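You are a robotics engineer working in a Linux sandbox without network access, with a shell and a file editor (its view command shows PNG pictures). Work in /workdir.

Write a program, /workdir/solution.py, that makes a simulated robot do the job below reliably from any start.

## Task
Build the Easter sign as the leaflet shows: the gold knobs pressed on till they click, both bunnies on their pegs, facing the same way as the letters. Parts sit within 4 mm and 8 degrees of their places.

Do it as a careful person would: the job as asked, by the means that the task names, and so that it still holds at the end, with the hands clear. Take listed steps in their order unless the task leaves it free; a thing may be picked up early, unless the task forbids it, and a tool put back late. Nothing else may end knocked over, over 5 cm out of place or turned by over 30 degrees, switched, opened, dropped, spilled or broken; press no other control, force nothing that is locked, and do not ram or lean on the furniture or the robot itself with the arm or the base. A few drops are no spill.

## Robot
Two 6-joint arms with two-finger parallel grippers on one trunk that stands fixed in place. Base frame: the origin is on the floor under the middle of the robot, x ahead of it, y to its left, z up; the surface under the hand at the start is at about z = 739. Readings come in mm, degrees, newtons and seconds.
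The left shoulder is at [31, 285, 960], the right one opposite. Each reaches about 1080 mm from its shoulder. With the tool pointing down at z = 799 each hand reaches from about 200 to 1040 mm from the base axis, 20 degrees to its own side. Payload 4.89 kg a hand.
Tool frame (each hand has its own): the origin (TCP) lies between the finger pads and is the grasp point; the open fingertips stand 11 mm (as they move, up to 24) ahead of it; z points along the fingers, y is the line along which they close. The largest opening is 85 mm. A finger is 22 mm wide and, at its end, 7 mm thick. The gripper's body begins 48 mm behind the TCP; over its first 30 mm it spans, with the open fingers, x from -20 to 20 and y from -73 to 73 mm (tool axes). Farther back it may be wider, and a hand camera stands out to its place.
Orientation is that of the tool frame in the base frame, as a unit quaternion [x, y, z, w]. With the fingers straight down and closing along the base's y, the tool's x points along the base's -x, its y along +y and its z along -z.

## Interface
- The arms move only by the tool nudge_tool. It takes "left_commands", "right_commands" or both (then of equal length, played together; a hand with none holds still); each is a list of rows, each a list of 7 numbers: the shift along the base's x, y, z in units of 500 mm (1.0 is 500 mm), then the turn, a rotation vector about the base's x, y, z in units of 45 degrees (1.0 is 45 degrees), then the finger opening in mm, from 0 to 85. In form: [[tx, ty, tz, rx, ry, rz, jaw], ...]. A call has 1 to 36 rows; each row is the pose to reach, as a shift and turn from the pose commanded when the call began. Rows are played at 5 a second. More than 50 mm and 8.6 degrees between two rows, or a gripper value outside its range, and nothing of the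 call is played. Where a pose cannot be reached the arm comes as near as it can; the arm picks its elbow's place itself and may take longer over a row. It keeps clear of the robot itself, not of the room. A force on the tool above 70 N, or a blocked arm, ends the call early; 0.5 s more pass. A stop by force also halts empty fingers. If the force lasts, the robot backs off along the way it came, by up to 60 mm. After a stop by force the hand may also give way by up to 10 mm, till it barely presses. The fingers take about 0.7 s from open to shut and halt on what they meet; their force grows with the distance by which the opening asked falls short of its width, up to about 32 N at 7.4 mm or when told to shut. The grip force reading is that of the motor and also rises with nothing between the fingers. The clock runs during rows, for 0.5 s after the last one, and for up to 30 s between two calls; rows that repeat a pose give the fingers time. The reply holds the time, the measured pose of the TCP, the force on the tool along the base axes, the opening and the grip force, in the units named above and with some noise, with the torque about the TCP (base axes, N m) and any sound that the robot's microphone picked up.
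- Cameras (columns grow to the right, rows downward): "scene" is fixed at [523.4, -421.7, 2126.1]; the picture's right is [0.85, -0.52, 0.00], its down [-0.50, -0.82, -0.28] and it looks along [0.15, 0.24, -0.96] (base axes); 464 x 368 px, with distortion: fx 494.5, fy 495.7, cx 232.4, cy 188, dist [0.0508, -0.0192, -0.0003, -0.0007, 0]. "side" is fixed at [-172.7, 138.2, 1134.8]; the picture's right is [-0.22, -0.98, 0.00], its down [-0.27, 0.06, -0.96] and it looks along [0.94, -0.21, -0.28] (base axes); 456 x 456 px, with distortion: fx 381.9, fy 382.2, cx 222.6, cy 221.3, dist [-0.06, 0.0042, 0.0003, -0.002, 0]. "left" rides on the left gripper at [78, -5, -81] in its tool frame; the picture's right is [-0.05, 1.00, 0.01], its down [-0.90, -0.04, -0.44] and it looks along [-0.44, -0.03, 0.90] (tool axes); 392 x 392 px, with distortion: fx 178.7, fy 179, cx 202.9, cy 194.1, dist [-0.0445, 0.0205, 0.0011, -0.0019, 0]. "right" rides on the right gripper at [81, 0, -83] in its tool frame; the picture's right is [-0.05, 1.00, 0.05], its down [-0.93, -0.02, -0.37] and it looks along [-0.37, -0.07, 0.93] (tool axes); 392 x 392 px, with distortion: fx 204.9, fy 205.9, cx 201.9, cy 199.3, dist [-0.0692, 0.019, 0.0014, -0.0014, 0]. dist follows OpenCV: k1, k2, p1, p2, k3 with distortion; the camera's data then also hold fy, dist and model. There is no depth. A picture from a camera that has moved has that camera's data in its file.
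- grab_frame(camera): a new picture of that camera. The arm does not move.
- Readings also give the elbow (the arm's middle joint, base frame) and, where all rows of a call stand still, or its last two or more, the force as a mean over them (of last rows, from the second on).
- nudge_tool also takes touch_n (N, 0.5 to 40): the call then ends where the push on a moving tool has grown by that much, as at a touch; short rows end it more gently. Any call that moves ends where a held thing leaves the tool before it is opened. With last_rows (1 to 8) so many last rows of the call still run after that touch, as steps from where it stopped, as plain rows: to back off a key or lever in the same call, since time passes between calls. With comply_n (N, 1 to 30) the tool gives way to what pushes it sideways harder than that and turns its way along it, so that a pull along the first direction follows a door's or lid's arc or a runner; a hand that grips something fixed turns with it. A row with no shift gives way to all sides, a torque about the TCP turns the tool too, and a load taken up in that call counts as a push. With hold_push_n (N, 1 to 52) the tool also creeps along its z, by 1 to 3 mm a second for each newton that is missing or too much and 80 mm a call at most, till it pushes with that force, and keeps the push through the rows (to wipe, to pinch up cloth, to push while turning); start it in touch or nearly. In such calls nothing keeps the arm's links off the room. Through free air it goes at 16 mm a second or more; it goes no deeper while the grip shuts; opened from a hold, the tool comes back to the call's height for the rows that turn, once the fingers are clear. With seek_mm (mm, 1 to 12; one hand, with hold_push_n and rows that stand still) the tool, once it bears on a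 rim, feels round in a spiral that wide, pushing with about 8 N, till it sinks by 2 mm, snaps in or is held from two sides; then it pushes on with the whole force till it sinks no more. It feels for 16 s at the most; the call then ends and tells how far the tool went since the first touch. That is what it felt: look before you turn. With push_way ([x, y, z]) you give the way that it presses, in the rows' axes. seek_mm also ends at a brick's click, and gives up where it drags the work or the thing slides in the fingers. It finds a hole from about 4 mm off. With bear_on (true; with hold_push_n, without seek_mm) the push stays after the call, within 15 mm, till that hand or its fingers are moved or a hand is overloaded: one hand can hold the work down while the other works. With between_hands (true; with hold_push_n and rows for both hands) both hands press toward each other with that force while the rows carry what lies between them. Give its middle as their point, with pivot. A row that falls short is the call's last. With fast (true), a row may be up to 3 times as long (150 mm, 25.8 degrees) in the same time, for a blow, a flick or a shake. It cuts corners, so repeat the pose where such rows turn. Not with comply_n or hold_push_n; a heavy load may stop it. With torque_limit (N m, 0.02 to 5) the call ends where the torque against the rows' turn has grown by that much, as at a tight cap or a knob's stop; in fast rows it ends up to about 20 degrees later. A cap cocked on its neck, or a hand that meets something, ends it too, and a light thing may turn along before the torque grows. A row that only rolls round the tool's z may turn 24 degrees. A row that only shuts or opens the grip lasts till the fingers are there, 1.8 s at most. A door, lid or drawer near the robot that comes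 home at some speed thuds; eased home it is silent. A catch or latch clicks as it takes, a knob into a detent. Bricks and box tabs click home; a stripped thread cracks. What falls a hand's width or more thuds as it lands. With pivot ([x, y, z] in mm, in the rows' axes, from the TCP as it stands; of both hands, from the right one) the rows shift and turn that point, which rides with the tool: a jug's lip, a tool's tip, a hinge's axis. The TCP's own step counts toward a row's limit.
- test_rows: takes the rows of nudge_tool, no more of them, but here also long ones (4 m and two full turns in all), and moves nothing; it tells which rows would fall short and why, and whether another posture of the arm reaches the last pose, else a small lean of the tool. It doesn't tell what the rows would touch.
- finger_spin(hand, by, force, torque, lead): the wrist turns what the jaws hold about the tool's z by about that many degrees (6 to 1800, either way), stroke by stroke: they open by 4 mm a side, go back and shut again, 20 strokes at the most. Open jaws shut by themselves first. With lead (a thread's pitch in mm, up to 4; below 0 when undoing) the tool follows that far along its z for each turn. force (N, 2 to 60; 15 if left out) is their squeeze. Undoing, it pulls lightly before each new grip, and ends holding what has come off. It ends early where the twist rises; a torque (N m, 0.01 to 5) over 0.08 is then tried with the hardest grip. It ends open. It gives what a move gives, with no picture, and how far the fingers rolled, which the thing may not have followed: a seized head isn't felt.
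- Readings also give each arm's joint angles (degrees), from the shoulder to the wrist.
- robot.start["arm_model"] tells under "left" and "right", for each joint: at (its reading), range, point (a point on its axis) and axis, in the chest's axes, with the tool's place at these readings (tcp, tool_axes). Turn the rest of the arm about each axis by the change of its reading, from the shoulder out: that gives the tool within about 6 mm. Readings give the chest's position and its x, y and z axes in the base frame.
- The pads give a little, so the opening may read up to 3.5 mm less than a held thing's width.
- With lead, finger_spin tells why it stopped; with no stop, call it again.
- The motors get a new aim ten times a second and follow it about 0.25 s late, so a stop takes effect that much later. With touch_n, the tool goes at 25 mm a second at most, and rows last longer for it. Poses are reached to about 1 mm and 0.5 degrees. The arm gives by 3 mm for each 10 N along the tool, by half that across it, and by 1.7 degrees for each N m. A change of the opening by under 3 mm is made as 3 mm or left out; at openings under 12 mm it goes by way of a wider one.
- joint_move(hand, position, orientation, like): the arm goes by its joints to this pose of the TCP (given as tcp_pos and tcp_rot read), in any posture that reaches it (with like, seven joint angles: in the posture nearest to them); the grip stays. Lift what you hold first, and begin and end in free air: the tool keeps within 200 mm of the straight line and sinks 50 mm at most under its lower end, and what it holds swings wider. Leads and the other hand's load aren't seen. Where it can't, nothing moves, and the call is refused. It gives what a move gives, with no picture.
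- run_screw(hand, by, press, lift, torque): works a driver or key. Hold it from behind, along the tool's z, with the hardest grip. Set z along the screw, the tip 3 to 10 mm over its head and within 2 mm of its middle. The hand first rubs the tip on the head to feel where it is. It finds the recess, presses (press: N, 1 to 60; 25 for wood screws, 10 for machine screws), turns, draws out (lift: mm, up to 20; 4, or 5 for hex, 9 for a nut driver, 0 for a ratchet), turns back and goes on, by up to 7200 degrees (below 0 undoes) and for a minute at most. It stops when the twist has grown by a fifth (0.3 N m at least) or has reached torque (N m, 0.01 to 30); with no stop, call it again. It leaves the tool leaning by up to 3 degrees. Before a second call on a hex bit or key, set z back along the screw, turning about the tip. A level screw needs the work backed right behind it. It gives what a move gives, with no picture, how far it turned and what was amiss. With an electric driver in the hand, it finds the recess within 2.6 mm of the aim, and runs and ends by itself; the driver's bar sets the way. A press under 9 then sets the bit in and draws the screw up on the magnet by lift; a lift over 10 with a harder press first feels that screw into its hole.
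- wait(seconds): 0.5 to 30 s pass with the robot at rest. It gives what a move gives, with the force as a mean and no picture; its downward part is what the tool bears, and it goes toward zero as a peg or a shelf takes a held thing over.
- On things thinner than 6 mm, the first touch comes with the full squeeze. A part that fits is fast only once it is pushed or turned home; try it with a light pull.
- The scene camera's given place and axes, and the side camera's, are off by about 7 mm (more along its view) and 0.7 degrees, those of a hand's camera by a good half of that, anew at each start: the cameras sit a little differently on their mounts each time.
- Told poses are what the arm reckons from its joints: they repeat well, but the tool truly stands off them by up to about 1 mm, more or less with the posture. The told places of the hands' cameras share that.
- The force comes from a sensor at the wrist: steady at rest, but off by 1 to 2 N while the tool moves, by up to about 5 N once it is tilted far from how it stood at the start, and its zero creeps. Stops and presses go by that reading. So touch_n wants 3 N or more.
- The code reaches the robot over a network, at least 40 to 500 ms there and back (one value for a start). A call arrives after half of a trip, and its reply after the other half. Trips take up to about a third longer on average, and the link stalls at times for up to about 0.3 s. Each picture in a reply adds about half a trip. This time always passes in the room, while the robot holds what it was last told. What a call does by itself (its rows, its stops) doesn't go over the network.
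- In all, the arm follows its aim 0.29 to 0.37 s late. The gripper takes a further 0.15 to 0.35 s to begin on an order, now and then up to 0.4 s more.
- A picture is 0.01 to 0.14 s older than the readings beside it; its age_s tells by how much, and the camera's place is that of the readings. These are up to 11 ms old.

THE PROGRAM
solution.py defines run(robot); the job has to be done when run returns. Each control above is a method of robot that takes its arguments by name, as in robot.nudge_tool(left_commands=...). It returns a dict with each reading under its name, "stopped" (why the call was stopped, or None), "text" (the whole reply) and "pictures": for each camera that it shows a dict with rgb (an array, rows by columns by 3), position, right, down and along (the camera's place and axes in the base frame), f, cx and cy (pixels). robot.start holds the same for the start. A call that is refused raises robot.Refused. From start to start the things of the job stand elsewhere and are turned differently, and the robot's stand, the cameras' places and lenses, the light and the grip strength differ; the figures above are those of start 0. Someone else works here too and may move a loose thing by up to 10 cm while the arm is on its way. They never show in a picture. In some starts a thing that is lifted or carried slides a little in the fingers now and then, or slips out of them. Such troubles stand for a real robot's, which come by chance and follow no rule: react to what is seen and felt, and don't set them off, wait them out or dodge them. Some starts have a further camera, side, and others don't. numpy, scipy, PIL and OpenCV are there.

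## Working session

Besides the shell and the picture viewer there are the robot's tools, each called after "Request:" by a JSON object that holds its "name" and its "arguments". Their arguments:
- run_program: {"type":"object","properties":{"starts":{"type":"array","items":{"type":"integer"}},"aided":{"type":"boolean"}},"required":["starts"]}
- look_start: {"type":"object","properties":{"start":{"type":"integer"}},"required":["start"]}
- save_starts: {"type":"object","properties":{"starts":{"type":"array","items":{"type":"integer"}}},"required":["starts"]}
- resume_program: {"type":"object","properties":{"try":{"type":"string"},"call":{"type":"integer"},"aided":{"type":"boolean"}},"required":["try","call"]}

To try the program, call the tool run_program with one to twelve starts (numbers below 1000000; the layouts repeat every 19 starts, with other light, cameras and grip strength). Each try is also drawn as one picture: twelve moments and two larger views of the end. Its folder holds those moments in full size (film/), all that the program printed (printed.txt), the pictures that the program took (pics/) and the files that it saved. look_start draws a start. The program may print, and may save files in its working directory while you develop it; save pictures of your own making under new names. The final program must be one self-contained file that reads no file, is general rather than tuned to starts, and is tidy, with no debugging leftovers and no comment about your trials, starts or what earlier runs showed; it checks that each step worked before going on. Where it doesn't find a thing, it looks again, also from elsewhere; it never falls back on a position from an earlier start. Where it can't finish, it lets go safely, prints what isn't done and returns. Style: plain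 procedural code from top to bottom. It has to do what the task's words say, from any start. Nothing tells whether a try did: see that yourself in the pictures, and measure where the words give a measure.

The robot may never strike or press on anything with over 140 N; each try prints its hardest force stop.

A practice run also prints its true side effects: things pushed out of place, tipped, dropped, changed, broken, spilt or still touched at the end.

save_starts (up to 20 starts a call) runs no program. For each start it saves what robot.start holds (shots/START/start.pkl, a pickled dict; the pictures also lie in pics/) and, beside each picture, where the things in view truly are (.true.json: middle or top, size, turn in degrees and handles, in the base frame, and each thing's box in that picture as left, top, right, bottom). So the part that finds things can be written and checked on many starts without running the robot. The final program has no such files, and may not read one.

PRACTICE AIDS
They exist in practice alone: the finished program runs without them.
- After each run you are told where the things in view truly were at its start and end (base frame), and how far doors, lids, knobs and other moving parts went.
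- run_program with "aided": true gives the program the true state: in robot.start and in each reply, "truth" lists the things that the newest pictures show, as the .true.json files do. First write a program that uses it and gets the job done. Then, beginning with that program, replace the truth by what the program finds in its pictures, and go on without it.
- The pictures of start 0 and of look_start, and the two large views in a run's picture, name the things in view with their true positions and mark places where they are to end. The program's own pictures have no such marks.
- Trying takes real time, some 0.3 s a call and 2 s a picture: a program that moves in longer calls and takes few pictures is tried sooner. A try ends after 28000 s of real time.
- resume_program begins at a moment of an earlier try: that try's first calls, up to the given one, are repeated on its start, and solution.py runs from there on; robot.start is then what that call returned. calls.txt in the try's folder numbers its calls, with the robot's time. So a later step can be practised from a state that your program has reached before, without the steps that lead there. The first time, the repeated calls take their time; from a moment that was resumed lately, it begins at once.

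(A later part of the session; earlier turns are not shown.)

```bash
cd /workdir && cat src/d_motion.py src/e_find.py
```

```text
# ---------------------------------------------------------------- reach and clearance

def pointing(yaw=0.0, tilt=0.0):
    """Fingers down with the camera toward the reader, tilted away from the camera, then turned."""
    return turn(z=yaw) @ turn(x=tilt) @ frame([[0, -1, 0], [-1, 0, 0], [0, 0, -1]], (0, 0, 0))


def shoulder(job, hand):
    return carry(job.mount[hand], (60, 420 if hand == "left" else -420, 960))


def bearing(job, hand, point):
    """The yaw at which the hand looks away from its shoulder."""
    way = point - shoulder(job, hand)
    return np.degrees(np.arctan2(-way[0], way[1])) + (10 if hand == "left" else -10)


def posture(job, hand, pose):
    """Balls (x, y, z, radius) that cover the arm for a pose of the tool, or None if it is out of reach."""
    side = 1 if hand == "left" else -1
    root, ahead = shoulder(job, hand), pose[:3, 2]
    wrist = pose[:3, 3] - 242 * ahead - root
    if np.hypot(*wrist[:2]) < 250:
        return None
    heading = np.arctan2(wrist[1], wrist[0]) + side * np.arcsin(134 / np.hypot(*wrist[:2]))
    out, across = turn(z=np.degrees(heading))[:3, :2].T
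    link = unit(np.cross(ahead, across))
    bend = wrist - 100 * link
    span = np.hypot(bend @ out, bend[2])
    if not 190 < span < 808 or abs(ahead @ across) > 0.9 or pose[:3, 0] @ link > 0.985:
        return None
    pitch = np.arctan2(bend @ out, bend[2]) - np.arccos((425 ** 2 + span ** 2 - 392 ** 2) / (850 * span))
    elbow, end = 425 * (np.sin(pitch) * out + np.cos(pitch) * UP), bend + side * 127 * across
    balls = [(elbow, 72), ((elbow + end) / 2, 52), (elbow * 0.25 + end * 0.75, 52), (end, 66), (bend, 64),
             ((bend + end) / 2, 52), (wrist, 64), (wrist + 50 * ahead, 50), (wrist + 90 * ahead, 50)]
    return np.array([[*(root + middle), radius] for middle, radius in balls])


def skin(pieces, spacing, padding=0.0):
    """Small balls along the edges and over the faces of pieces."""
    balls = []
    for piece in pieces:
        for a, b, c in piece[ConvexHull(piece).simplices]:
            count = int(np.linalg.norm([a - b, b - c, c - a], axis=1).max() / spacing) + 1
            balls += [a + ((b - a) * i + (c - a) * k) / count for i in range(count + 1) for k in range(count + 1 - i)]
    balls = np.array(balls)
    balls = np.vstack([balls[np.unique(np.round(balls / spacing), axis=0, return_index=True)[1]], *pieces])
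    return np.c_[balls, np.full(len(balls), padding)]


@functools.lru_cache(maxsize=None)
def gripper_skin(jaw):
    pieces = gripper_pieces(jaw)
    return np.vstack([skin(pieces[:4], 4), skin(pieces[4:12], 7), skin(pieces[12:], 14, 3)])


def obstacle(corners):
    return np.unique(ConvexHull(corners).equations.round(4), axis=0), corners.min(0), corners.max(0)


def obstacles(job, but=None):
    """The room's fixtures and all parts whose place is known."""
    return job.fixtures + [obstacle(carry(part.pose, part.shape["bulk"])) for part in job.parts
                           if part.pose is not None and part is not but]


def clearance(balls, pose, around, enough=30.0):
    points, radii = carry(pose, balls[:, :3]), balls[:, 3]
    low, high = points.min(0) - radii.max(), points.max(0) + radii.max()
    for planes, least, most in around:
        if (least - high).max() < enough and (low - most).max() < enough:
            enough = min(enough, ((planes[:, :3] @ points.T + planes[:, 3:]).max(0) - radii).min())
    return enough


def leeway(job, hand, poses, balls, around, least=0.0):
    """The smallest gap that the hand's balls keep over some poses; below zero also if the arm can't get there."""
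    for pose in poses:
        arm = posture(job, hand, pose)
        if arm is None or clearance(arm, np.eye(4), around, 1.0) < 0:
            return -99.0
    gap = 30.0
    for pose in poses:
        gap = clearance(balls, pose, around, gap)
        if gap < least:
            break
    return gap


def route(job, hand, start, goal, balls):
    """Corners of a short free way, by places over both its ends and over the mat. None if there is none."""
    around, rises = obstacles(job), (0, 30, 60, 100, 150, 220)
    nodes = [moved(pose, rise * UP) for pose in (start, goal) for rise in rises]
    for point in itertools.product((-330, -110, 110, 330), (-190, -50), (140, 250)):
        nodes += [shift(*point) @ pointing(bearing(job, hand, np.array(point)) + roll) for roll in (-90, 0, 90)]
    places, axes = np.array(nodes)[:, :3, 3], np.array(nodes)[:, :3, :3].reshape(-1, 9)
    lengths = 30 + np.linalg.norm(places[:, None] - places, axis=2) + 60 * np.arccos(np.clip(axes @ axes.T / 2 - 0.5, -1, 1))
    roomy = [leeway(job, hand, [node], balls, around, 10) >= 10 for node in nodes]

    @functools.lru_cache(maxsize=None)
    def free(a, b):
        if a // len(rises) == b // len(rises) < 2:
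            return leeway(job, hand, steps(nodes[a], nodes[b], 12, 8), balls, around * (a // len(rises))) > 0
        return roomy[a] and roomy[b] and leeway(job, hand, steps(nodes[a], nodes[b], 15, 8), balls, around, 10) >= 10

    while True:
        onward = dijkstra(lengths, indices=len(rises), return_predecessors=True)[1]
        path = [0]
        while onward[path[-1]] >= 0:
            path.append(onward[path[-1]])
        barred = [(a, b) for a, b in zip(path, path[1:]) if not free(a, b)]
        if not barred:
            return [nodes[k] for k in path[1:]] or None
        for a, b in barred:
            lengths[b, a] = 0


# ---------------------------------------------------------------- moving and looking

def told_tool(job, hand):
    return frame(Rotation.from_quat(job.reply[hand + "_tcp_rot"]).as_matrix(), job.reply[hand + "_tcp_pos"])


def tool(job, hand):
    return job.mount[hand] @ told_tool(job, hand)


def opening(job, hand):
    return float(job.reply[hand + "_finger_gap"])


def force(job, hand):
    return job.mount[hand][:3, :3] @ job.reply.get(hand + "_mean force", job.reply[hand + "_wrist_force"])


def drive(job, hand, corners, jaw=None, stride=35.0, swing=8.0, rest=2, **stops):
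    """Takes the tool through some poses. True if nothing ended that early.

    Rows count from the pose that was last commanded, so job.aim keeps track of that one.
    """
    job.jaw[hand] = float(job.jaw[hand] if jaw is None else np.clip(jaw, 0, 85))
    start = job.mount[hand] @ job.aim[hand]
    poses = []
    for a, b in zip([start] + corners, corners):
        if max(apart(a, b)) > 0.01:
            leg = steps(a, b, stride, swing)
            poses += leg[:-1] + steps(([a] + leg)[-2], b, stride / 2, swing / 2)
    poses = (poses or [start]) + (poses or [start])[-1:] * rest
    whole = True
    while poses and whole:
        rows = []
        while poses and len(rows) < 36 and apart(start, poses[0])[1] < 165:
            way, rotation = np.array(difference(start, poses[0])) @ job.mount[hand][:3, :3]
            rows.append([*(way / 500).tolist(), *(rotation / 45).tolist(), job.jaw[hand]])
            last = poses.pop(0)
        job.reply = job.robot.nudge_tool(**{hand + "_commands": rows}, **stops)
        whole = not job.reply["stopped"] and "out of reach" not in job.reply["text"]
        line = unit(difference(start, last)[0])
        if not whole:
            last = moved(last, line * (difference(last, tool(job, hand))[0] @ line))
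        way, rotation = difference(last, tool(job, hand))
        slack = 1.2 + 0.3 * np.linalg.norm(force(job, hand))
        start = moved(last, way * (1 if np.linalg.norm(way) > slack else 0.1),
                      rotation * (1 if np.linalg.norm(rotation) > slack else 0.1))
        job.aim[hand] = inverse(job.mount[hand]) @ start
    return whole


def hand_balls(job, hand):
    """The gripper and what it holds."""
    return np.vstack([gripper_skin(round(opening(job, hand)))]
                     + [skin([carry(part.held, part.shape["bulk"])], 5) for part in job.parts if part.hand == hand])


def travel(job, hand, goal):
    """Goes to a pose through free air, with the other arm out of the way."""
    if job.busy not in (None, hand):
        park(job, job.busy)
    job.busy = hand
    path = route(job, hand, tool(job, hand), goal, hand_balls(job, hand))
    if path is None:
        raise RuntimeError("no free way for the %s hand" % hand)
    if not drive(job, hand, path) or max(apart(tool(job, hand), goal)) > 5:
        raise RuntimeError("the %s hand was held up: %s" % (hand, job.reply["stopped"] or "it fell short"))


def park(job, hand):
    side = 1 if hand == "left" else -1
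    job.busy = hand
    for y in (340, 280, 220):
        pose = job.mount[hand] @ shift(350, side * y, 1130) @ turn(y=180)
        if leeway(job, hand, [pose], gripper_skin(84), job.fixtures) > 0:
            travel(job, hand, pose)
            break
    job.busy = None


def aim_view(job, view):
    """Sets a hand view's place from the calibration, trued up on the bench, and masks the gripper in it."""
    hand = view["hand"]
    view["camera"] = job.stand[hand] @ view["told"] @ inverse(job.told_eye[hand]) @ job.eye[hand]
    view["hidden"] = grow(silhouette(view, gripper_pieces(view["jaw"])[:13], inverse(job.eye[hand])), 3)
    view["cast"], drift = job.cast[hand], np.eye(4)
    if job.screens:
        wrist = view["camera"] @ inverse(job.eye[hand])
        view["screens"] = [(part.shape, wrist @ part.held if part.hand else part.pose) for part in job.parts
                           if part.hand == hand or part.pose is not None]
        drift = fit(*job.screens[0], [view], [0.3, 0.3, 0.3, 0.05, 0.05, 0.05], (1.5, 1, 1), shift(*wrist[:2, 3]))
    job.mount[hand] = inverse(drift) @ job.stand[hand]
    view["camera"] = inverse(drift) @ view["camera"]
    view["tool"] = view["camera"] @ inverse(job.eye[hand])
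    return view


def photograph(job, hand):
    """A picture from a hand that has come to rest."""
    for _ in range(3):
        view = make_view(job.robot.grab_frame(camera=hand)["pictures"][hand])
        view.update(hand=hand, jaw=opening(job, hand), told_eye=inverse(told_tool(job, hand)) @ view["told"])
        if apart(view["told_eye"], job.told_eye[hand])[0] < 0.6:
            break
        drive(job, hand, [])
    return aim_view(job, view)


def vantage(job, hand, aim, yaw, distance, slant, lowest=-20.0):
    """A free pose from which the hand's camera looks down on a point, leaning no more than it must."""
    around = obstacles(job)
    heading, balls = bearing(job, hand, aim), gripper_skin(85)
    choices = itertools.product((0, 12, 24, 36, 48), (0, 20, 45, 80, 130), (0, -50, 50), (0, -25, 25))
    for tilt, back, aside, roll in sorted(choices, key=lambda c: c[0] + c[1] / 2 + abs(c[2]) / 20 + abs(c[3]) / 2):
        far = distance + back
        pose = (shift(*aim) @ turn(z=heading + aside) @ turn(x=tilt) @ pointing(yaw + roll - heading - aside)
                @ shift(slant * far - 80, 0, 82 - far))
        if pose[2, 3] > lowest and leeway(job, hand, [pose], balls, around, 15) >= 15:
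            return pose
    return None


def survey(job, hand, offset=(0.0, 0.0), yaw=0.0, distance=290.0):
    """Pictures of the hand's half of the table."""
    views = []
    for x, y in ((90, -190), (250, -190), (410, -190), (410, -20), (410, 150), (270, 150), (250, -20), (90, 0)):
        aim = np.array([(x + offset[0]) * (-1 if hand == "left" else 1), y + offset[1], -20])
        pose = vantage(job, hand, aim, yaw, distance, 0.2, 140)
        if pose is not None:
            travel(job, hand, pose)
            views.append(photograph(job, hand))
    return views


# ---------------------------------------------------------------- finding parts

FAIR, SURE = 0.5, 0.62


def tones(rgb):
    return np.log(rgb + 12) @ np.array([[1, 0, 1 / 3], [-1, -1, 1 / 3], [0, 1, 1 / 3]], np.float32)


def likeness(view, colour):
    """From 0 to 1, how much more each pixel looks like a colour than like the picture as a whole."""
    if "tones" not in view:
        view["tones"] = tones(view["smooth"]) - view["cast"]
        bins = np.clip((view["tones"] - (-1, -2, 2.4)) * (30, 20, 6), 0, (63, 63, 19)).astype(int)
        counts = np.zeros((64, 64, 20))
        np.add.at(counts, tuple(bins[view["hidden"] == 0].T), 3600 / (view["hidden"] == 0).sum())
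        view["common"] = ndimage.gaussian_filter(counts, 1)[tuple(np.moveaxis(bins, 2, 0))] + 0.03
    if view.get("colour") != colour:
        strength = np.hypot(*colour[:2])
        a, b = (colour[0] / strength, colour[1] / strength) if strength else (0, 1)
        spread = np.array([0.07 + 0.3 * strength, 0.05 + 0.05 * strength, 0.45]) + 0.06 * (colour[2] < 4)
        off = (view["tones"] - colour) @ np.array([[a, -b, 0], [b, a, 0], [0, 0, 1]]) / spread
        odds = (1 + (off ** 2).sum(2) / 7) ** -5 / (14 * spread.prod() * view["common"])
        view["colour"], view["like"] = colour, np.clip((np.log(odds) + 2) / 5, 0, 1).astype(np.float32)
    return view["like"] * (1 - view["hidden"])


def glance(view, image, points):
    """An image's values at points of the room, and which of these points are in view."""
    local = carry(inverse(view["camera"]), points)
    pixels = project(view, local)
    pixels = pixels if pixels.ndim == 3 else pixels[None]
    shown = (read(view["hidden"], pixels, cv2.INTER_NEAREST, 1) == 0) & (local[..., 2] > 20)
    return read(image, pixels), shown


def screened(job, views, part):
    """The views, knowing what else may stand in front of a part."""
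    screens = job.screens + [(other.shape, other.pose) for other in job.parts
                             if other is not part and other.pose is not None]
    for view in views:
        view["screens"] = screens
    return views


def showing(views, shape, pose, count=4, least=0.3):
    """The views that show a shape best, among those that show at least some share of its outline."""
    sizes = []
    for view in views:
        local = inverse(view["camera"]) @ pose
        sight = inverse(local)[:3, 3] - shape["middle"]
        ahead = shift(z=np.linalg.norm(sight)) @ aligning(sight, -UP)
        bare = dict(view, screens=(), hidden=0 * view["hidden"], f=50, fy=50)
        share = (shape["length"][seen_edges(shape, local, view)].sum()
                 / (shape["length"][seen_edges(shape, ahead @ shift(*-shape["middle"]), bare)].sum() + 1))
        sizes.append(share / np.linalg.norm(sight) if share > least and np.linalg.norm(sight) < 450 else 0)
    return [views[k] for k in np.argsort(sizes)[::-1][:count] if sizes[k] > 0]


def paint_score(part, pose, views):
    """How well the part's colour fills its outline."""
    total, area = 0.0, 10.0
    painted = [piece for k, piece in enumerate(part.shape["pieces"]) if k not in part.shape["trim"]]
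    for view in views:
        rows, columns = np.nonzero(silhouette(view, painted, inverse(view["camera"]) @ pose) > view["hidden"])
        if len(rows):
            total += np.quantile(likeness(view, part.colour)[rows, columns], 0.6) * len(rows)
            area += len(rows)
    return total / area


def blobs(job, part, views, count):
    """The points over the table where several views show a patch of the part's colour."""
    x, y, z = np.arange(-620, 621, 5.0), np.arange(-300, 401, 5.0), np.arange(-26, 80, 12.0)
    grid = np.stack(np.meshgrid(x, y, z, indexing="ij"), -1)
    total, seen = 0.0, 1.0
    for view in views:
        known = view["hidden"].copy()
        for shape, pose in view["screens"][1:]:
            known |= grow(silhouette(view, shape["pieces"], inverse(view["camera"]) @ pose), 2)
        like = likeness(view, part.colour) * (1 - known)
        size = (7 if part.kind == "bunny" else 4) * view["f"] / view["camera"][2, 3]
        patch = cv2.GaussianBlur(like, (0, 0), size) - 0.8 * cv2.GaussianBlur(like, (0, 0), 4 * size)
        if "grid" not in view:
            view["grid"] = project(view, carry(inverse(view["camera"]), grid)).reshape(len(x), -1, 2).astype(np.float32)
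        values = read(np.dstack([np.sqrt(np.maximum(patch, 0)), np.ones_like(patch)]) * (1 - known[..., None]), view["grid"])
        total, seen = total + values[..., 0], seen + values[..., 1]
    merit = (total / seen).reshape(grid.shape[:3]) - 0.001 * np.maximum(z - part.shape["middle"][2] + 26, 0)
    for _ in range(count):
        point = grid[np.unravel_index(merit.argmax(), merit.shape)]
        if merit.max() > 0.15:
            yield point
        merit[np.linalg.norm((grid - point) * (1, 1, 0.4), axis=3) < 22] = 0


def resting_turns(shape):
    """The ways in which a shape can lie on a level top, upright first."""
    volumes = [ConvexHull(piece).volume for piece in shape["pieces"]]
    weight = np.average([piece.mean(0) for piece in shape["pieces"]], axis=0, weights=volumes)
    faces = ConvexHull(shape["corners"] - weight).equations
    downs = [-UP]
    for face in faces[np.argsort(-faces[:, 3])]:
        steady = face[3] > -40 and (faces[:, :3] @ (-face[3] * face[:3]) + faces[:, 3]).max() < 0.1
        if steady and (np.array(downs) @ face[:3]).max() < 0.96:
            downs.append(face[:3])
    return [aligning(down, -UP) for down in downs]


def edge_directions(image):
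    """The doubled direction of an image's edges as two components, and their energy."""
    dx, dy = (np.atleast_3d(cv2.Sobel(image, cv2.CV_32F, k, 1 - k, scale=0.125)) for k in (1, 0))
    return np.dstack([(dx * dx - dy * dy).sum(2), 2 * (dx * dy).sum(2)]), (dx * dx + dy * dy).sum(2)


def try_turns(part, views, point, turns):
    """Slides the part's outline over plans of the views, near a point. Gives the best few poses."""
    shape = part.shape
    grain = max(1.3, shape["radius"] / 50)
    play, half = int(shape["radius"] / grain), int(1.3 * shape["radius"] / grain) + 3
    line = np.arange(-play - half, play + half + 1) * grain
    plan = np.dstack([*np.meshgrid(line, line), np.zeros((len(line),) * 2)]) + point
    places = np.vstack([plan[half:-half, half:-half] + UP * z for z in np.arange(-24, 25, 4)])
    sights = []
    for view in views:
        image, shown = glance(view, view["image"], plan)
        directions, energy = edge_directions(image)
        directions /= (energy + 0.7 * cv2.GaussianBlur(energy, (0, 0), 2.5) + 8)[..., None]
        features = np.dstack([glance(view, likeness(view, part.colour), plan)[0] - 0.3, directions])
        lens = view["camera"][:3, 3] - point

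        def flatten(points, lens=lens):
            return (lens[:2] + (points - lens)[..., :2] * lens[2] / np.maximum(lens[2] - points[..., 2:], 10)) / grain
        sights.append((features * grow(shown.astype(np.uint8), -1)[..., None], flatten,
                       (flatten(places - point) + play).astype(np.float32)))
    found = []
    for rotation in turns:
        pose = rotation @ shift(*-shape["middle"])
        merit = 0.0
        for features, flatten, lookup in sights:
            mask = np.zeros((2 * half + 1,) * 2, np.uint8)
            for pieces, ink in ((shape["pieces"], 1), (shape["rims"], 0)):
                for piece in pieces:
                    corners = ((flatten(carry(pose, piece)) + half) * 8).astype(np.int32)
                    cv2.fillConvexPoly(mask, cv2.convexHull(corners), ink, shift=3)
            inside, around = mask.astype(np.float32), (grow(mask, 3) - mask).astype(np.float32)
            directions, energy = edge_directions(cv2.GaussianBlur(inside, (0, 0), 0.7))
            template = np.dstack([0.6 * (inside / (inside.sum() + 1) - around / (around.sum() + 1)), directions / (energy.sum() + 1)])
            merit = merit + cv2.remap(cv2.matchTemplate(features, template, cv2.TM_CCORR), lookup, None, cv2.INTER_LINEAR)
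        merit[places[..., 2] + carry(pose, shape["corners"])[:, 2].min() < TABLE_Z - 4] = -9
        found.append((merit.max(), shift(*places.reshape(-1, 3)[merit.argmax()]) @ pose))
    best = []
    for _, pose in sorted(found, key=lambda item: -item[0]):
        if len(best) < 4 and all(apart(pose, other)[1] > 25 for other in best):
            best.append(pose)
    return best


def rate(part, pose, views):
    """From 0 to about 1, how well the views bear out a pose.

    A bunny's outline hardly shows against its own body, and the rail's colour doesn't set it off from the table.
    """
    edges = edge_score(part.shape, pose, views) / (0.72 if part.kind == "bunny" else 1.0)
    return edges if part.kind == "rail" else edges * min(1.0, 0.3 + 1.6 * paint_score(part, pose, views))


def levelled(shape, pose):
    """The pose nearest to this one in which the shape rests on a level top."""
    top = max((pose[:3, :3] @ rest[2, :3] for rest in resting_turns(shape)), key=lambda axis: axis[2])
    middle = shift(*carry(pose, shape["middle"]))
    return middle @ aligning(top, UP) @ inverse(middle) @ pose


def face_hole(shape, pose, views):
    """A knob's pose, turned so that its hole lies at the dark spot on it. With no such spot the hole faces down."""
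    radius = shape["middle"][2] * 0.87
    centre, directions = carry(pose, radius * UP), unit(egg((0, 0, 0), 1, count=1500))
    darkness, weight = np.zeros(len(directions)), 0.2
    for view in views:
        sight, grey = view["camera"][:3, 3] - centre, view["smooth"][..., :2].sum(2) + 10
        size = int(6 * view["f"] / np.linalg.norm(sight))
        hollow = cv2.GaussianBlur(1 - grey / grow(grow(grey, size), -size), (0, 0), 1)
        values, shown = glance(view, hollow, centre + radius * directions)
        facing = shown[0] * np.clip(5 * directions @ unit(sight) - 0.5, 0, 1)
        darkness, weight = darkness + facing * values[0], weight + facing
    hole = directions[(darkness / weight).argmax()] if (darkness / weight).max() > 0.45 else -UP
    return shift(*centre) @ aligning(-UP, hole) @ shift(z=-radius)


def refit(part, pose, views):
    """Fits a part near a pose, also from poses that look much the same. Gives a score and the pose."""
    def fitted(guess, tilt=2):
        spread = [3, 3, 3] + ([0, 0, 0] if part.kind == "knob" else [tilt, tilt, 4])
        guess = fit(part.shape, guess, views, spread, (4, 3, 2, 1.5, 1, 1))
        return rate(part, guess, views), guess

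    best = fitted(pose)
    if part.kind == "knob":
        return fitted(face_hole(part.shape, best[1], views))
    changes = [turn(z=180)] if part.kind in ("E", "S", "R") else []
    if part.kind == "rail":
        changes = [shift(x=side * part.shape["rims"][3][:, 0].mean()) for side in (-1, -1, 1, 1)]
    if part.kind == "bunny" or best[0] < SURE:
        changes += [turn(*axis * angle) for axis in np.eye(3) for angle in (-15, 15)]
    middle = shift(*part.shape["middle"])
    for change in changes:
        other = fitted(best[1] @ middle @ change @ inverse(middle))
        if other[0] > best[0] + 0.02:
            best = other
    level = fitted(levelled(part.shape, best[1]), 0)
    return level if level[0] > best[0] - 0.025 else best


def room_for(job, part, pose):
    """Whether the part could be there without sitting inside something else."""
    points = carry(pose, part.shape["points"][::5] * 0.7 + part.shape["middle"] * 0.3)
    sunk = points[:, 2] < TABLE_Z * job.scale
    for shape, place in screened(job, [{}], part)[0]["screens"]:
        sunk |= depth_inside(shape, carry(inverse(place), points)).max(1) > 0
    return bool(sunk.mean() < 0.25)


def guesses(job, part, views, tumbled):
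    """Poses worth a fit: in the part's holder, then at patches of its colour, upright first."""
    seats = [shift(*np.multiply(seat, job.scale)) for seat in SEATS.get(part.kind, ())]
    seats = [pose for pose in seats if room_for(job, part, pose)]
    for pose in seats:
        yield [pose], showing(views, part.shape, pose)
    yaws = np.arange(0, 360 / SYMMETRY.get(part.kind, 1), min(15.0, 450 / part.shape["radius"]))
    turns = [turn(z=yaw) @ rest for rest in resting_turns(part.shape) for yaw in yaws]
    if part.kind == "knob":
        turns = turns[:1]
    elif tumbled:
        turns = [frame(axes, (0, 0, 0)) for axes in Rotation.random(1500, random_state=1).as_matrix()]
    points = [carry(pose, part.shape["middle"]) for pose in seats] + list(blobs(job, part, views, 3 if tumbled else 7))
    spots = [(point, showing(views, part.shape, shift(*point - part.shape["middle"]))) for point in points]
    for some, (point, near) in itertools.product((turns[:len(yaws)], turns[len(yaws):]), spots):
        if len(near) > 1:
            yield try_turns(part, near[:3], point, some), near


def search(job, part, views, tumbled=False):
    """Looks for a part anywhere in the views, at rest on a level top or tumbled any way. Gives a score and a pose."""
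    views = screened(job, views, part)
    spread = [4, 4, 4] + ([0, 0, 0] if part.kind == "knob" else [10, 10, 10] if tumbled else [2, 2, 8])
    best = (0.0, None)
    for poses, near in guesses(job, part, views, tumbled):
        for pose in poses if len(near) > 1 else ():
            pose = fit(part.shape, fit(part.shape, pose, near, spread, (3, 2, 1.5)), near, spread, (1.5, 1, 1))
            score = rate(part, pose, showing(views, part.shape, pose, 5)) * room_for(job, part, pose)
            best = max(best, (score, pose), key=lambda item: item[0])
        if best[0] > SURE:
            break
    return best


def review(job, views, subject=None, tumbled=False):
    """Checks the loose parts against new views, taken of a subject, and looks in them for the missing ones."""
    for part in job.parts:
        if part.pose is not None and part.place is None:
            near = showing(screened(job, views, part), part.shape, part.pose, least=0.15 if part is subject else 0.6)
            if len(near) > 1:
                score, pose = refit(part, part.pose, near)
                print("   refit", part.name, part is subject, round(score, 2), np.round(apart(pose, part.pose), 1)) if part is subject or score < FAIR else 0  # DEV
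                if score < FAIR * (0.9 if part is subject else 0.6):
                    part.hint, part.pose = carry(part.pose, part.shape["middle"]), None
                elif part is subject or score > SURE:
                    part.pose = pose
    for part in job.parts:
        if part.pose is None and part.hand is None:
            score, pose = search(job, part, views)
            if tumbled and score < SURE:
                score, pose = max((score, pose), search(job, part, views, True), key=lambda item: item[0])
            print("   search", part.name, round(score, 2), pose is not None and P6(pose), len(LOG)) if len(LOG) > 90 or score < SURE else 0  # DEV
            if score > FAIR:
                part.pose = pose
            elif score > 0.6 * FAIR:
                part.hint = carry(pose, part.shape["middle"])
```

```bash
cd /workdir && cat src/f_setup.py src/g_plan.py
```

```text
# ---------------------------------------------------------------- getting to know the bench

def find_sign(job):
    """Sets the sign's frame roughly, from the fixed cameras, else from the hands'."""
    guess = shift(720, 0, 772) @ turn(z=-90)
    for again in (False, True):
        for name in [name for name in ("scene", "left", "right", "side") if name in job.robot.start["pictures"]]:
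            reply = job.robot.grab_frame(camera=name) if again else job.robot.start
            view = make_view(reply["pictures"][name])
            score, pose, _ = spot_base(view, guess, 640, 4, np.arange(-85, 86, 2.5), [job.scale])
            if score > 0.018:
                job.stand = {hand: inverse(pose) for hand in HANDS}
                job.mount = dict(job.stand)
                return
        for hand in HANDS:
            park(job, hand)
    raise RuntimeError("the base is not in sight")


def furnish(job, leaflet):
    """Lists what stands fixed: table, bench, the wall at the table's right end and the leaflet's corners."""
    pieces = [TABLE, MAT, BASE_PLATE, box(645, 900, -1500, 900, -800, 1500)] + HOLDERS
    pieces += [box(-5, 5, -5, 5, 0, 12) + peg for peg in PEGS]
    job.fixtures = [obstacle(piece * job.scale) for piece in pieces] + [obstacle(leaflet)]


def calibrate(job, hand, views, shape, spread, matches=()):
    """Adjusts the sign's frame, the camera's seat on the hand and the kit's size until the views agree."""
    def shape_in(view):
        return lambda x: inverse(view["camera"] @ twist(x[6:])) @ twist(x) @ np.diag([x[12] / 100] * 3 + [1])

    values = prior = np.r_[np.zeros(12), 100 * job.scale]
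    for reach in (100, 20, 3):
        values = adjust([(edges, shape_in(view)) for edges, view in zip(matches, views)], values, prior, spread, reach)
    for reach in (2, 1.5, 1, 1):
        terms = [(match_edges(shape, shape_in(view)(values), view, reach), shape_in(view)) for view in views]
        values = adjust(terms, values, prior, spread, reach)
    job.stand[hand] = inverse(twist(values)) @ job.stand[hand]
    job.eye[hand] = job.eye[hand] @ twist(values[6:])
    job.scale = values[12] / 100
    return [aim_view(job, view) for view in views]


def study_base(job, hand):
    """Looks at the base from several sides and calibrates on it."""
    side = -1 if hand == "left" else 1
    base = make_shape([BASE_PLATE], BASE_RIMS, spacing=3.5)
    views, matches = [], []
    for x, yaw, tilt, back in ((20, 0, 0, 190), (30, -75, 0, 150), (100, -20, -18, 140), (0, 10, 22, 160),
                               (30, 75, 0, 150)):
        for ease in (0, 1, 2, 3):
            pose = (shift(side * (x + 40 * ease), -25 - 20 * ease) @ pointing(yaw, tilt + 4 * ease)
                    @ shift(-25, 0, -back))
            if leeway(job, hand, [pose], gripper_skin(85), job.fixtures, 20) >= 20:
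                travel(job, hand, pose)
                view = photograph(job, hand)
                score, spot, scale = spot_base(view, inverse(job.stand[hand]), 300, 2, np.arange(-4, 4.1),
                                               np.arange(0.86, 1.1, 0.015))
                if score > 0.018:
                    view["hidden"] = grow(view["hidden"], 10)
                    spot = fit(base, job.stand[hand] @ spot @ np.diag([scale] * 3 + [1]), [view], [9, 9, 9, 1, 1, 2])
                    views.append(view)
                    matches.append(match_edges(base, inverse(view["camera"]) @ spot, view, 1))
                break
    if len(views) < 3:
        raise RuntimeError("the %s camera doesn't show the base well enough" % hand)
    return calibrate(job, hand, views, base, [40, 40, 40, 0.05, 0.05, 5, 4, 4, 7, 0.4, 0.4, 0.4, 5], matches)


def touch_base(job, hand):
    """Feels the base's top with the fingertips, which settles how far the camera sits behind them."""
    spot = shift(-60 if hand == "left" else 60, 6, tip_reach(14) + 0.3) @ pointing()
    travel(job, hand, moved(spot, 60 * UP))
    drive(job, hand, [moved(spot, 16 * UP)], jaw=14, stride=15)
    if not drive(job, hand, [moved(spot, -8 * UP)], stride=3, rest=0, touch_n=5):
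        error = tool(job, hand)[2, 3] - spot[2, 3]
        if abs(error) < 6:
            job.stand[hand] = shift(z=-error) @ job.stand[hand]
            job.eye[hand] = shift(z=-error) @ job.eye[hand]
    drive(job, hand, [moved(spot, 60 * UP)], stride=15)
    drive(job, hand, [], jaw=85, rest=0)


def colour_cast(views):
    """How a camera tints the mat and the base."""
    found = []
    for ys, z in (((-200, -180, -160), MAT_Z), ((-45, 0, 10), 0)):
        points = np.array([(x, y, z) for x in range(-150, 151, 10) for y in ys], float)
        rgb = np.vstack([values[shown] for values, shown in (glance(view, view["smooth"], points) for view in views)])
        found.append(np.median(tones(rgb), axis=0))
    return (np.mean(found, axis=0) - (-0.02, -0.14, 4.89)).astype(np.float32)


def find_leaflet(shape, views, scale):
    """The leaflet's pose; it stands on its easel somewhere behind the base."""
    def best_of(guesses, reaches):
        poses = [fit(shape, guess, views, [20, 20, 0, 0, 0, 4], reaches) for guess in guesses]
        return max(poses, key=lambda pose: edge_score(shape, pose, views))

    rough = best_of([shift(x, 134 * scale, TABLE_Z * scale + 4.5) for x in range(-120, 121, 24)], (12, 8, 5, 3, 2, 1))
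    return best_of([shift(*rough[:3, 3]) @ shift(y=y) @ turn(z=yaw)
                    for y in range(-16, 17, 8) for yaw in range(-9, 10, 3)], (5, 3, 2, 1))


def read_leaflet(job, views):
    """The letters and the bunnies from left to right, as the leaflet's plan from above shows them."""
    def darkest_and_bluest(x0, x1, y0, y1):
        points = [(x, y, 0) for x in np.arange(x0, x1, 1.5) for y in np.arange(y0, y1, 1.5)]
        points = carry(job.screens[1][1] @ turn(x=60), points)
        seen = [tones(rgb[0]) - view["cast"] for view in views
                for rgb, shown in [glance(view, view["smooth"], points)] if shown.all()]
        if not seen:
            raise RuntimeError("the leaflet's plan is not in sight")
        return np.median([(patch[:, 2].min(), (patch[:, 1] - patch[:, 0]).max()) for patch in seen], axis=0)

    first, fifth = darkest_and_bluest(48, 59, 27, 40)[1], darkest_and_bluest(125, 136, 27, 40)[1]
    left, right = darkest_and_bluest(14, 30, 28, 48)[0], darkest_and_bluest(173, 189, 28, 48)[0]
    vowels = ["pink E", "purple E"][::1 if first < fifth else -1]
    return ([vowels[0], "yellow A", "green S", "blue T", vowels[1], "orange R"],
            ["black bunny", "beige bunny"][::1 if left < right else -1])


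def get_acquainted(job):
    """Finds the sign, calibrates both hands and surveys the table. Gives the views."""
    find_sign(job)
    furnish(job, LEAFLET * (1.5, 1, 1) + (0, 100, -30))
    park(job, "right")
    bench, views, scales = kit_shapes(1.0)["bench"], [], []
    for hand in HANDS:
        seen = study_base(job, hand)
        touch_base(job, hand)
        seen += survey(job, hand)
        slips = [np.r_[difference(job.told_eye[hand], view["told_eye"])] for view in seen]
        job.told_eye[hand] = moved(job.told_eye[hand], *np.mean(slips, axis=0).reshape(2, 3))
        seen = [aim_view(job, view) for view in seen]
        job.cast[hand] = colour_cast(seen)
        views += calibrate(job, hand, seen, bench, [3, 3, 0, 0.1, 0.1, 0.5, 3, 3, 3, 0.3, 0.3, 0.3, 1])
        scales.append(job.scale)
    job.scale = float(np.mean(scales))
    shapes, leaflet = kit_shapes(job.scale), make_shape([LEAFLET], spacing=8)
    job.screens = [(shapes["bench"], np.eye(4)), (leaflet, find_leaflet(leaflet, views, job.scale))]
    furnish(job, carry(job.screens[1][1], np.vstack([LEAFLET, LEAFLET * (1, 1, 0) - 10 * UP])))
    job.grasps = {kind: list_grasps(kind, shapes[kind], job.scale) for kind in GRIPS}
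    job.parts = [SimpleNamespace(name=name, kind=kind, colour=colour, shape=shapes[kind], pose=None, hint=None,
                                 hand=None, held=None, width=0.0, misses=0, place=None) for name, kind, colour in KIT]
    return [aim_view(job, view) for view in views]


def new_job(robot):
    job = SimpleNamespace(robot=robot, reply=robot.start, scale=0.96, parts=[], fixtures=[], screens=[], busy=None,
                          jaw=dict.fromkeys(HANDS, 85.0), mount=dict.fromkeys(HANDS, np.eye(4)),
                          cast=dict.fromkeys(HANDS, 0.0), steps=[], troubles=0)
    job.aim = {hand: told_tool(job, hand) for hand in HANDS}
    job.told_eye = {hand: inverse(job.aim[hand]) @ make_view(robot.start["pictures"][hand])["told"] for hand in HANDS}
    job.eye = dict(job.told_eye)
    return job


# ---------------------------------------------------------------- choosing a grasp

def list_grasps(kind, shape, scale):
    """Poses of the tool in a part's frame, the widths between the pads, and costs that grow as the hold gets poor."""
    grasps = []
    for axis, point, width, cost in GRIPS[kind]:
        width, across = width * scale, np.eye(3)[axis]
        pads = [(x, side * (width / 2 - 1), tip_reach(width) - z)
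                for side in (-1, 1) for x in range(-10, 11, 2) for z in range(1, 24, 2)]
        for angle, bite, aside in itertools.product(range(0, 360, 15), np.arange(9, -10, -1.5), (0, -6, 6)):
            ahead = turn(*across * angle)[:3, (axis + 1) % 3]
            pose = frame(np.c_[np.cross(across, ahead), across, ahead], np.multiply(point, scale))
            pose = pose @ shift(aside, 0, bite - tip_reach(width))
            area = 4 * (depth_inside(shape, carry(pose, pads)).max(1) > 0).reshape(2, -1).sum(1).min()
            if area >= 20 and (bite > 3 or kind not in ("knob", "bunny")):
                grasps += [(pose @ turn(z=roll), width, cost + 9 - bite + abs(aside) + 1000 / area) for roll in (0, 180)]
    return [np.array(column) for column in zip(*grasps)]


def strain(job, hand, part, pose):
    """For each grasp on the part at a pose, a cost for the arm's posture."""
    grasps, widths, _ = job.grasps[part.kind]
    tools = pose @ grasps
    tilt = np.degrees(np.arccos(np.clip(-tools[:, 2, 2], -1, 1)))
    wrist = np.linalg.norm((tools[:, :3, 3] - 242 * tools[:, :3, 2] - shoulder(job, hand))[:, :2], axis=1)
    roll = tools[:, :3, 1] @ pointing(bearing(job, hand, pose[:3, 3]))[:3, 1]
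    crossing = max(0.0, pose[0, 3] * (1 if hand == "left" else -1))
    cost = (tilt / 4 + tilt ** 2 / 150 + 2 * (1 - roll) + 60 * np.maximum(-roll - 0.7, 0) + crossing / 10
            + np.maximum(abs(wrist - 570) - 190, 0) / 5)
    tips = tools[:, 2, 3] + np.vectorize(tip_reach)(widths) * tools[:, 2, 2] - 11 * abs(tools[:, 2, 0])
    floor = carry(pose, part.shape["corners"])[:, 2].min()
    return np.where((tilt < 78) & (abs(tools[:, 2, 1]) < 0.5) & (tips > floor + 0.7), cost, np.inf)


def finger_room(job, hand, pose, width, around):
    """The opening that leaves the fingers most room on their way down to a pose, and a cost for a tight fit."""
    best, choice = 0.7, None
    for margin in (10, 6, 4, 2.5):
        jaw = min(85, round(width + 2 * margin))
        if margin > best and leeway(job, hand, [pose], gripper_skin(jaw), around) > 0:
            gap = leeway(job, hand, [moved(pose, rise * UP) for rise in (6, 20, 45, 100)], gripper_skin(jaw), around, best)
            if min(gap, 6) > best:
                best, choice = min(gap, 6), jaw
    return choice, 2.5 * (6 - best) ** 2 if choice else np.inf


def best_move(job, part, start, ends, hands=HANDS):
    """The cheapest way to take a part from a pose to one of some others with one grasp, or None."""
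    count = SYMMETRY.get(part.kind, 1)
    stations = [[pose @ turn(z=360 * k / count) for pose in poses for k in range(count)] for poses in ([start], ends)]
    grasps, widths, hold = job.grasps[part.kind]
    costs = [np.array([[strain(job, hand, part, pose) for hand in hands] for pose in poses]) for poses in stations]
    total = hold + costs[0].min(0) + costs[1].min(0)
    around, jaws = obstacles(job, but=part), {}
    hulls = [[obstacle(carry(pose, part.shape["bulk"])) for pose in poses] for poses in stations]
    while np.isfinite(total.min()):
        h, g = np.unravel_index(total.argmin(), total.shape)
        keys = [(end, costs[end][:, h, g].argmin(), h, g) for end in (0, 1)]
        untried = [key for key in keys if key not in jaws]
        if not untried:
            return SimpleNamespace(cost=total[h, g], hand=hands[h], grasp=grasps[g], width=widths[g],
                                   start=stations[0][keys[0][1]], end=stations[1][keys[1][1]],
                                   jaws=[jaws[key] for key in keys])
        end, k = untried[0][:2]
        jaws[untried[0]], extra = finger_room(job, hands[h], stations[end][k] @ grasps[g], widths[g],
                                              around + [hulls[end][k]])
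        costs[end][k, h, g] += extra
        total[h, g] = hold[g] + costs[0][:, h, g].min() + costs[1][:, h, g].min()
    return None


def set_downs(job, part, rest, yaws):
    """Poses of the part on the clearest spots of the mat, in front of the base."""
    around = [thing for thing in obstacles(job, but=part) if thing[2][2] > MAT_Z * job.scale + 1]
    spots = [shift(*np.multiply((x, y, MAT_Z), job.scale)) for x in range(-300, 301, 30) for y in (-200, -170)]
    spots.sort(key=lambda spot: abs(spot[0, 3] - rest[0, 3] / 2) / 30
               - clearance(np.array([[0, 0, 5, 0]]), spot, around, 60))
    spots = [spots[0], next(spot for spot in spots if apart(spot, spots[0])[0] > 100)]
    corners = carry(rest, part.shape["corners"])
    centred = moved(rest, -np.r_[carry(rest, part.shape["middle"])[:2], corners[:, 2].min()])
    return [spot @ turn(z=yaw) @ centred for spot in spots for yaw in yaws]


def plan(job, part, goal, hands=HANDS):
    """The next move for a part: to its goal, else onto its foot on the mat, else to lie handily there."""
    here, tipped = shift(*part.pose[:3, 3]), lean(part.pose)
    choices = [] if part.kind == "knob" and tipped > 10 else [(0, [goal])]
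    if part.kind != "picket":
        choices.append((60, set_downs(job, part, here, range(0, 360 // SYMMETRY.get(part.kind, 1), 30))))
    if tipped > 45:
        rest = here @ turn(x=90) if part.kind == "knob" else levelled(part.shape, part.pose)
        toward_reader = -90 - np.degrees(np.arctan2(rest[1, 2], rest[0, 2]))
        choices.append((150, set_downs(job, part, rest, toward_reader + np.array([-30, 0, 30]))))
    best = None
    for detour, ends in choices:
        if best is None or best.cost > detour:
            move = best_move(job, part, part.pose, ends, hands)
            if move and (best is None or move.cost + detour < best.cost):
                best, move.cost, move.final = move, move.cost + detour, detour == 0
    return best
```

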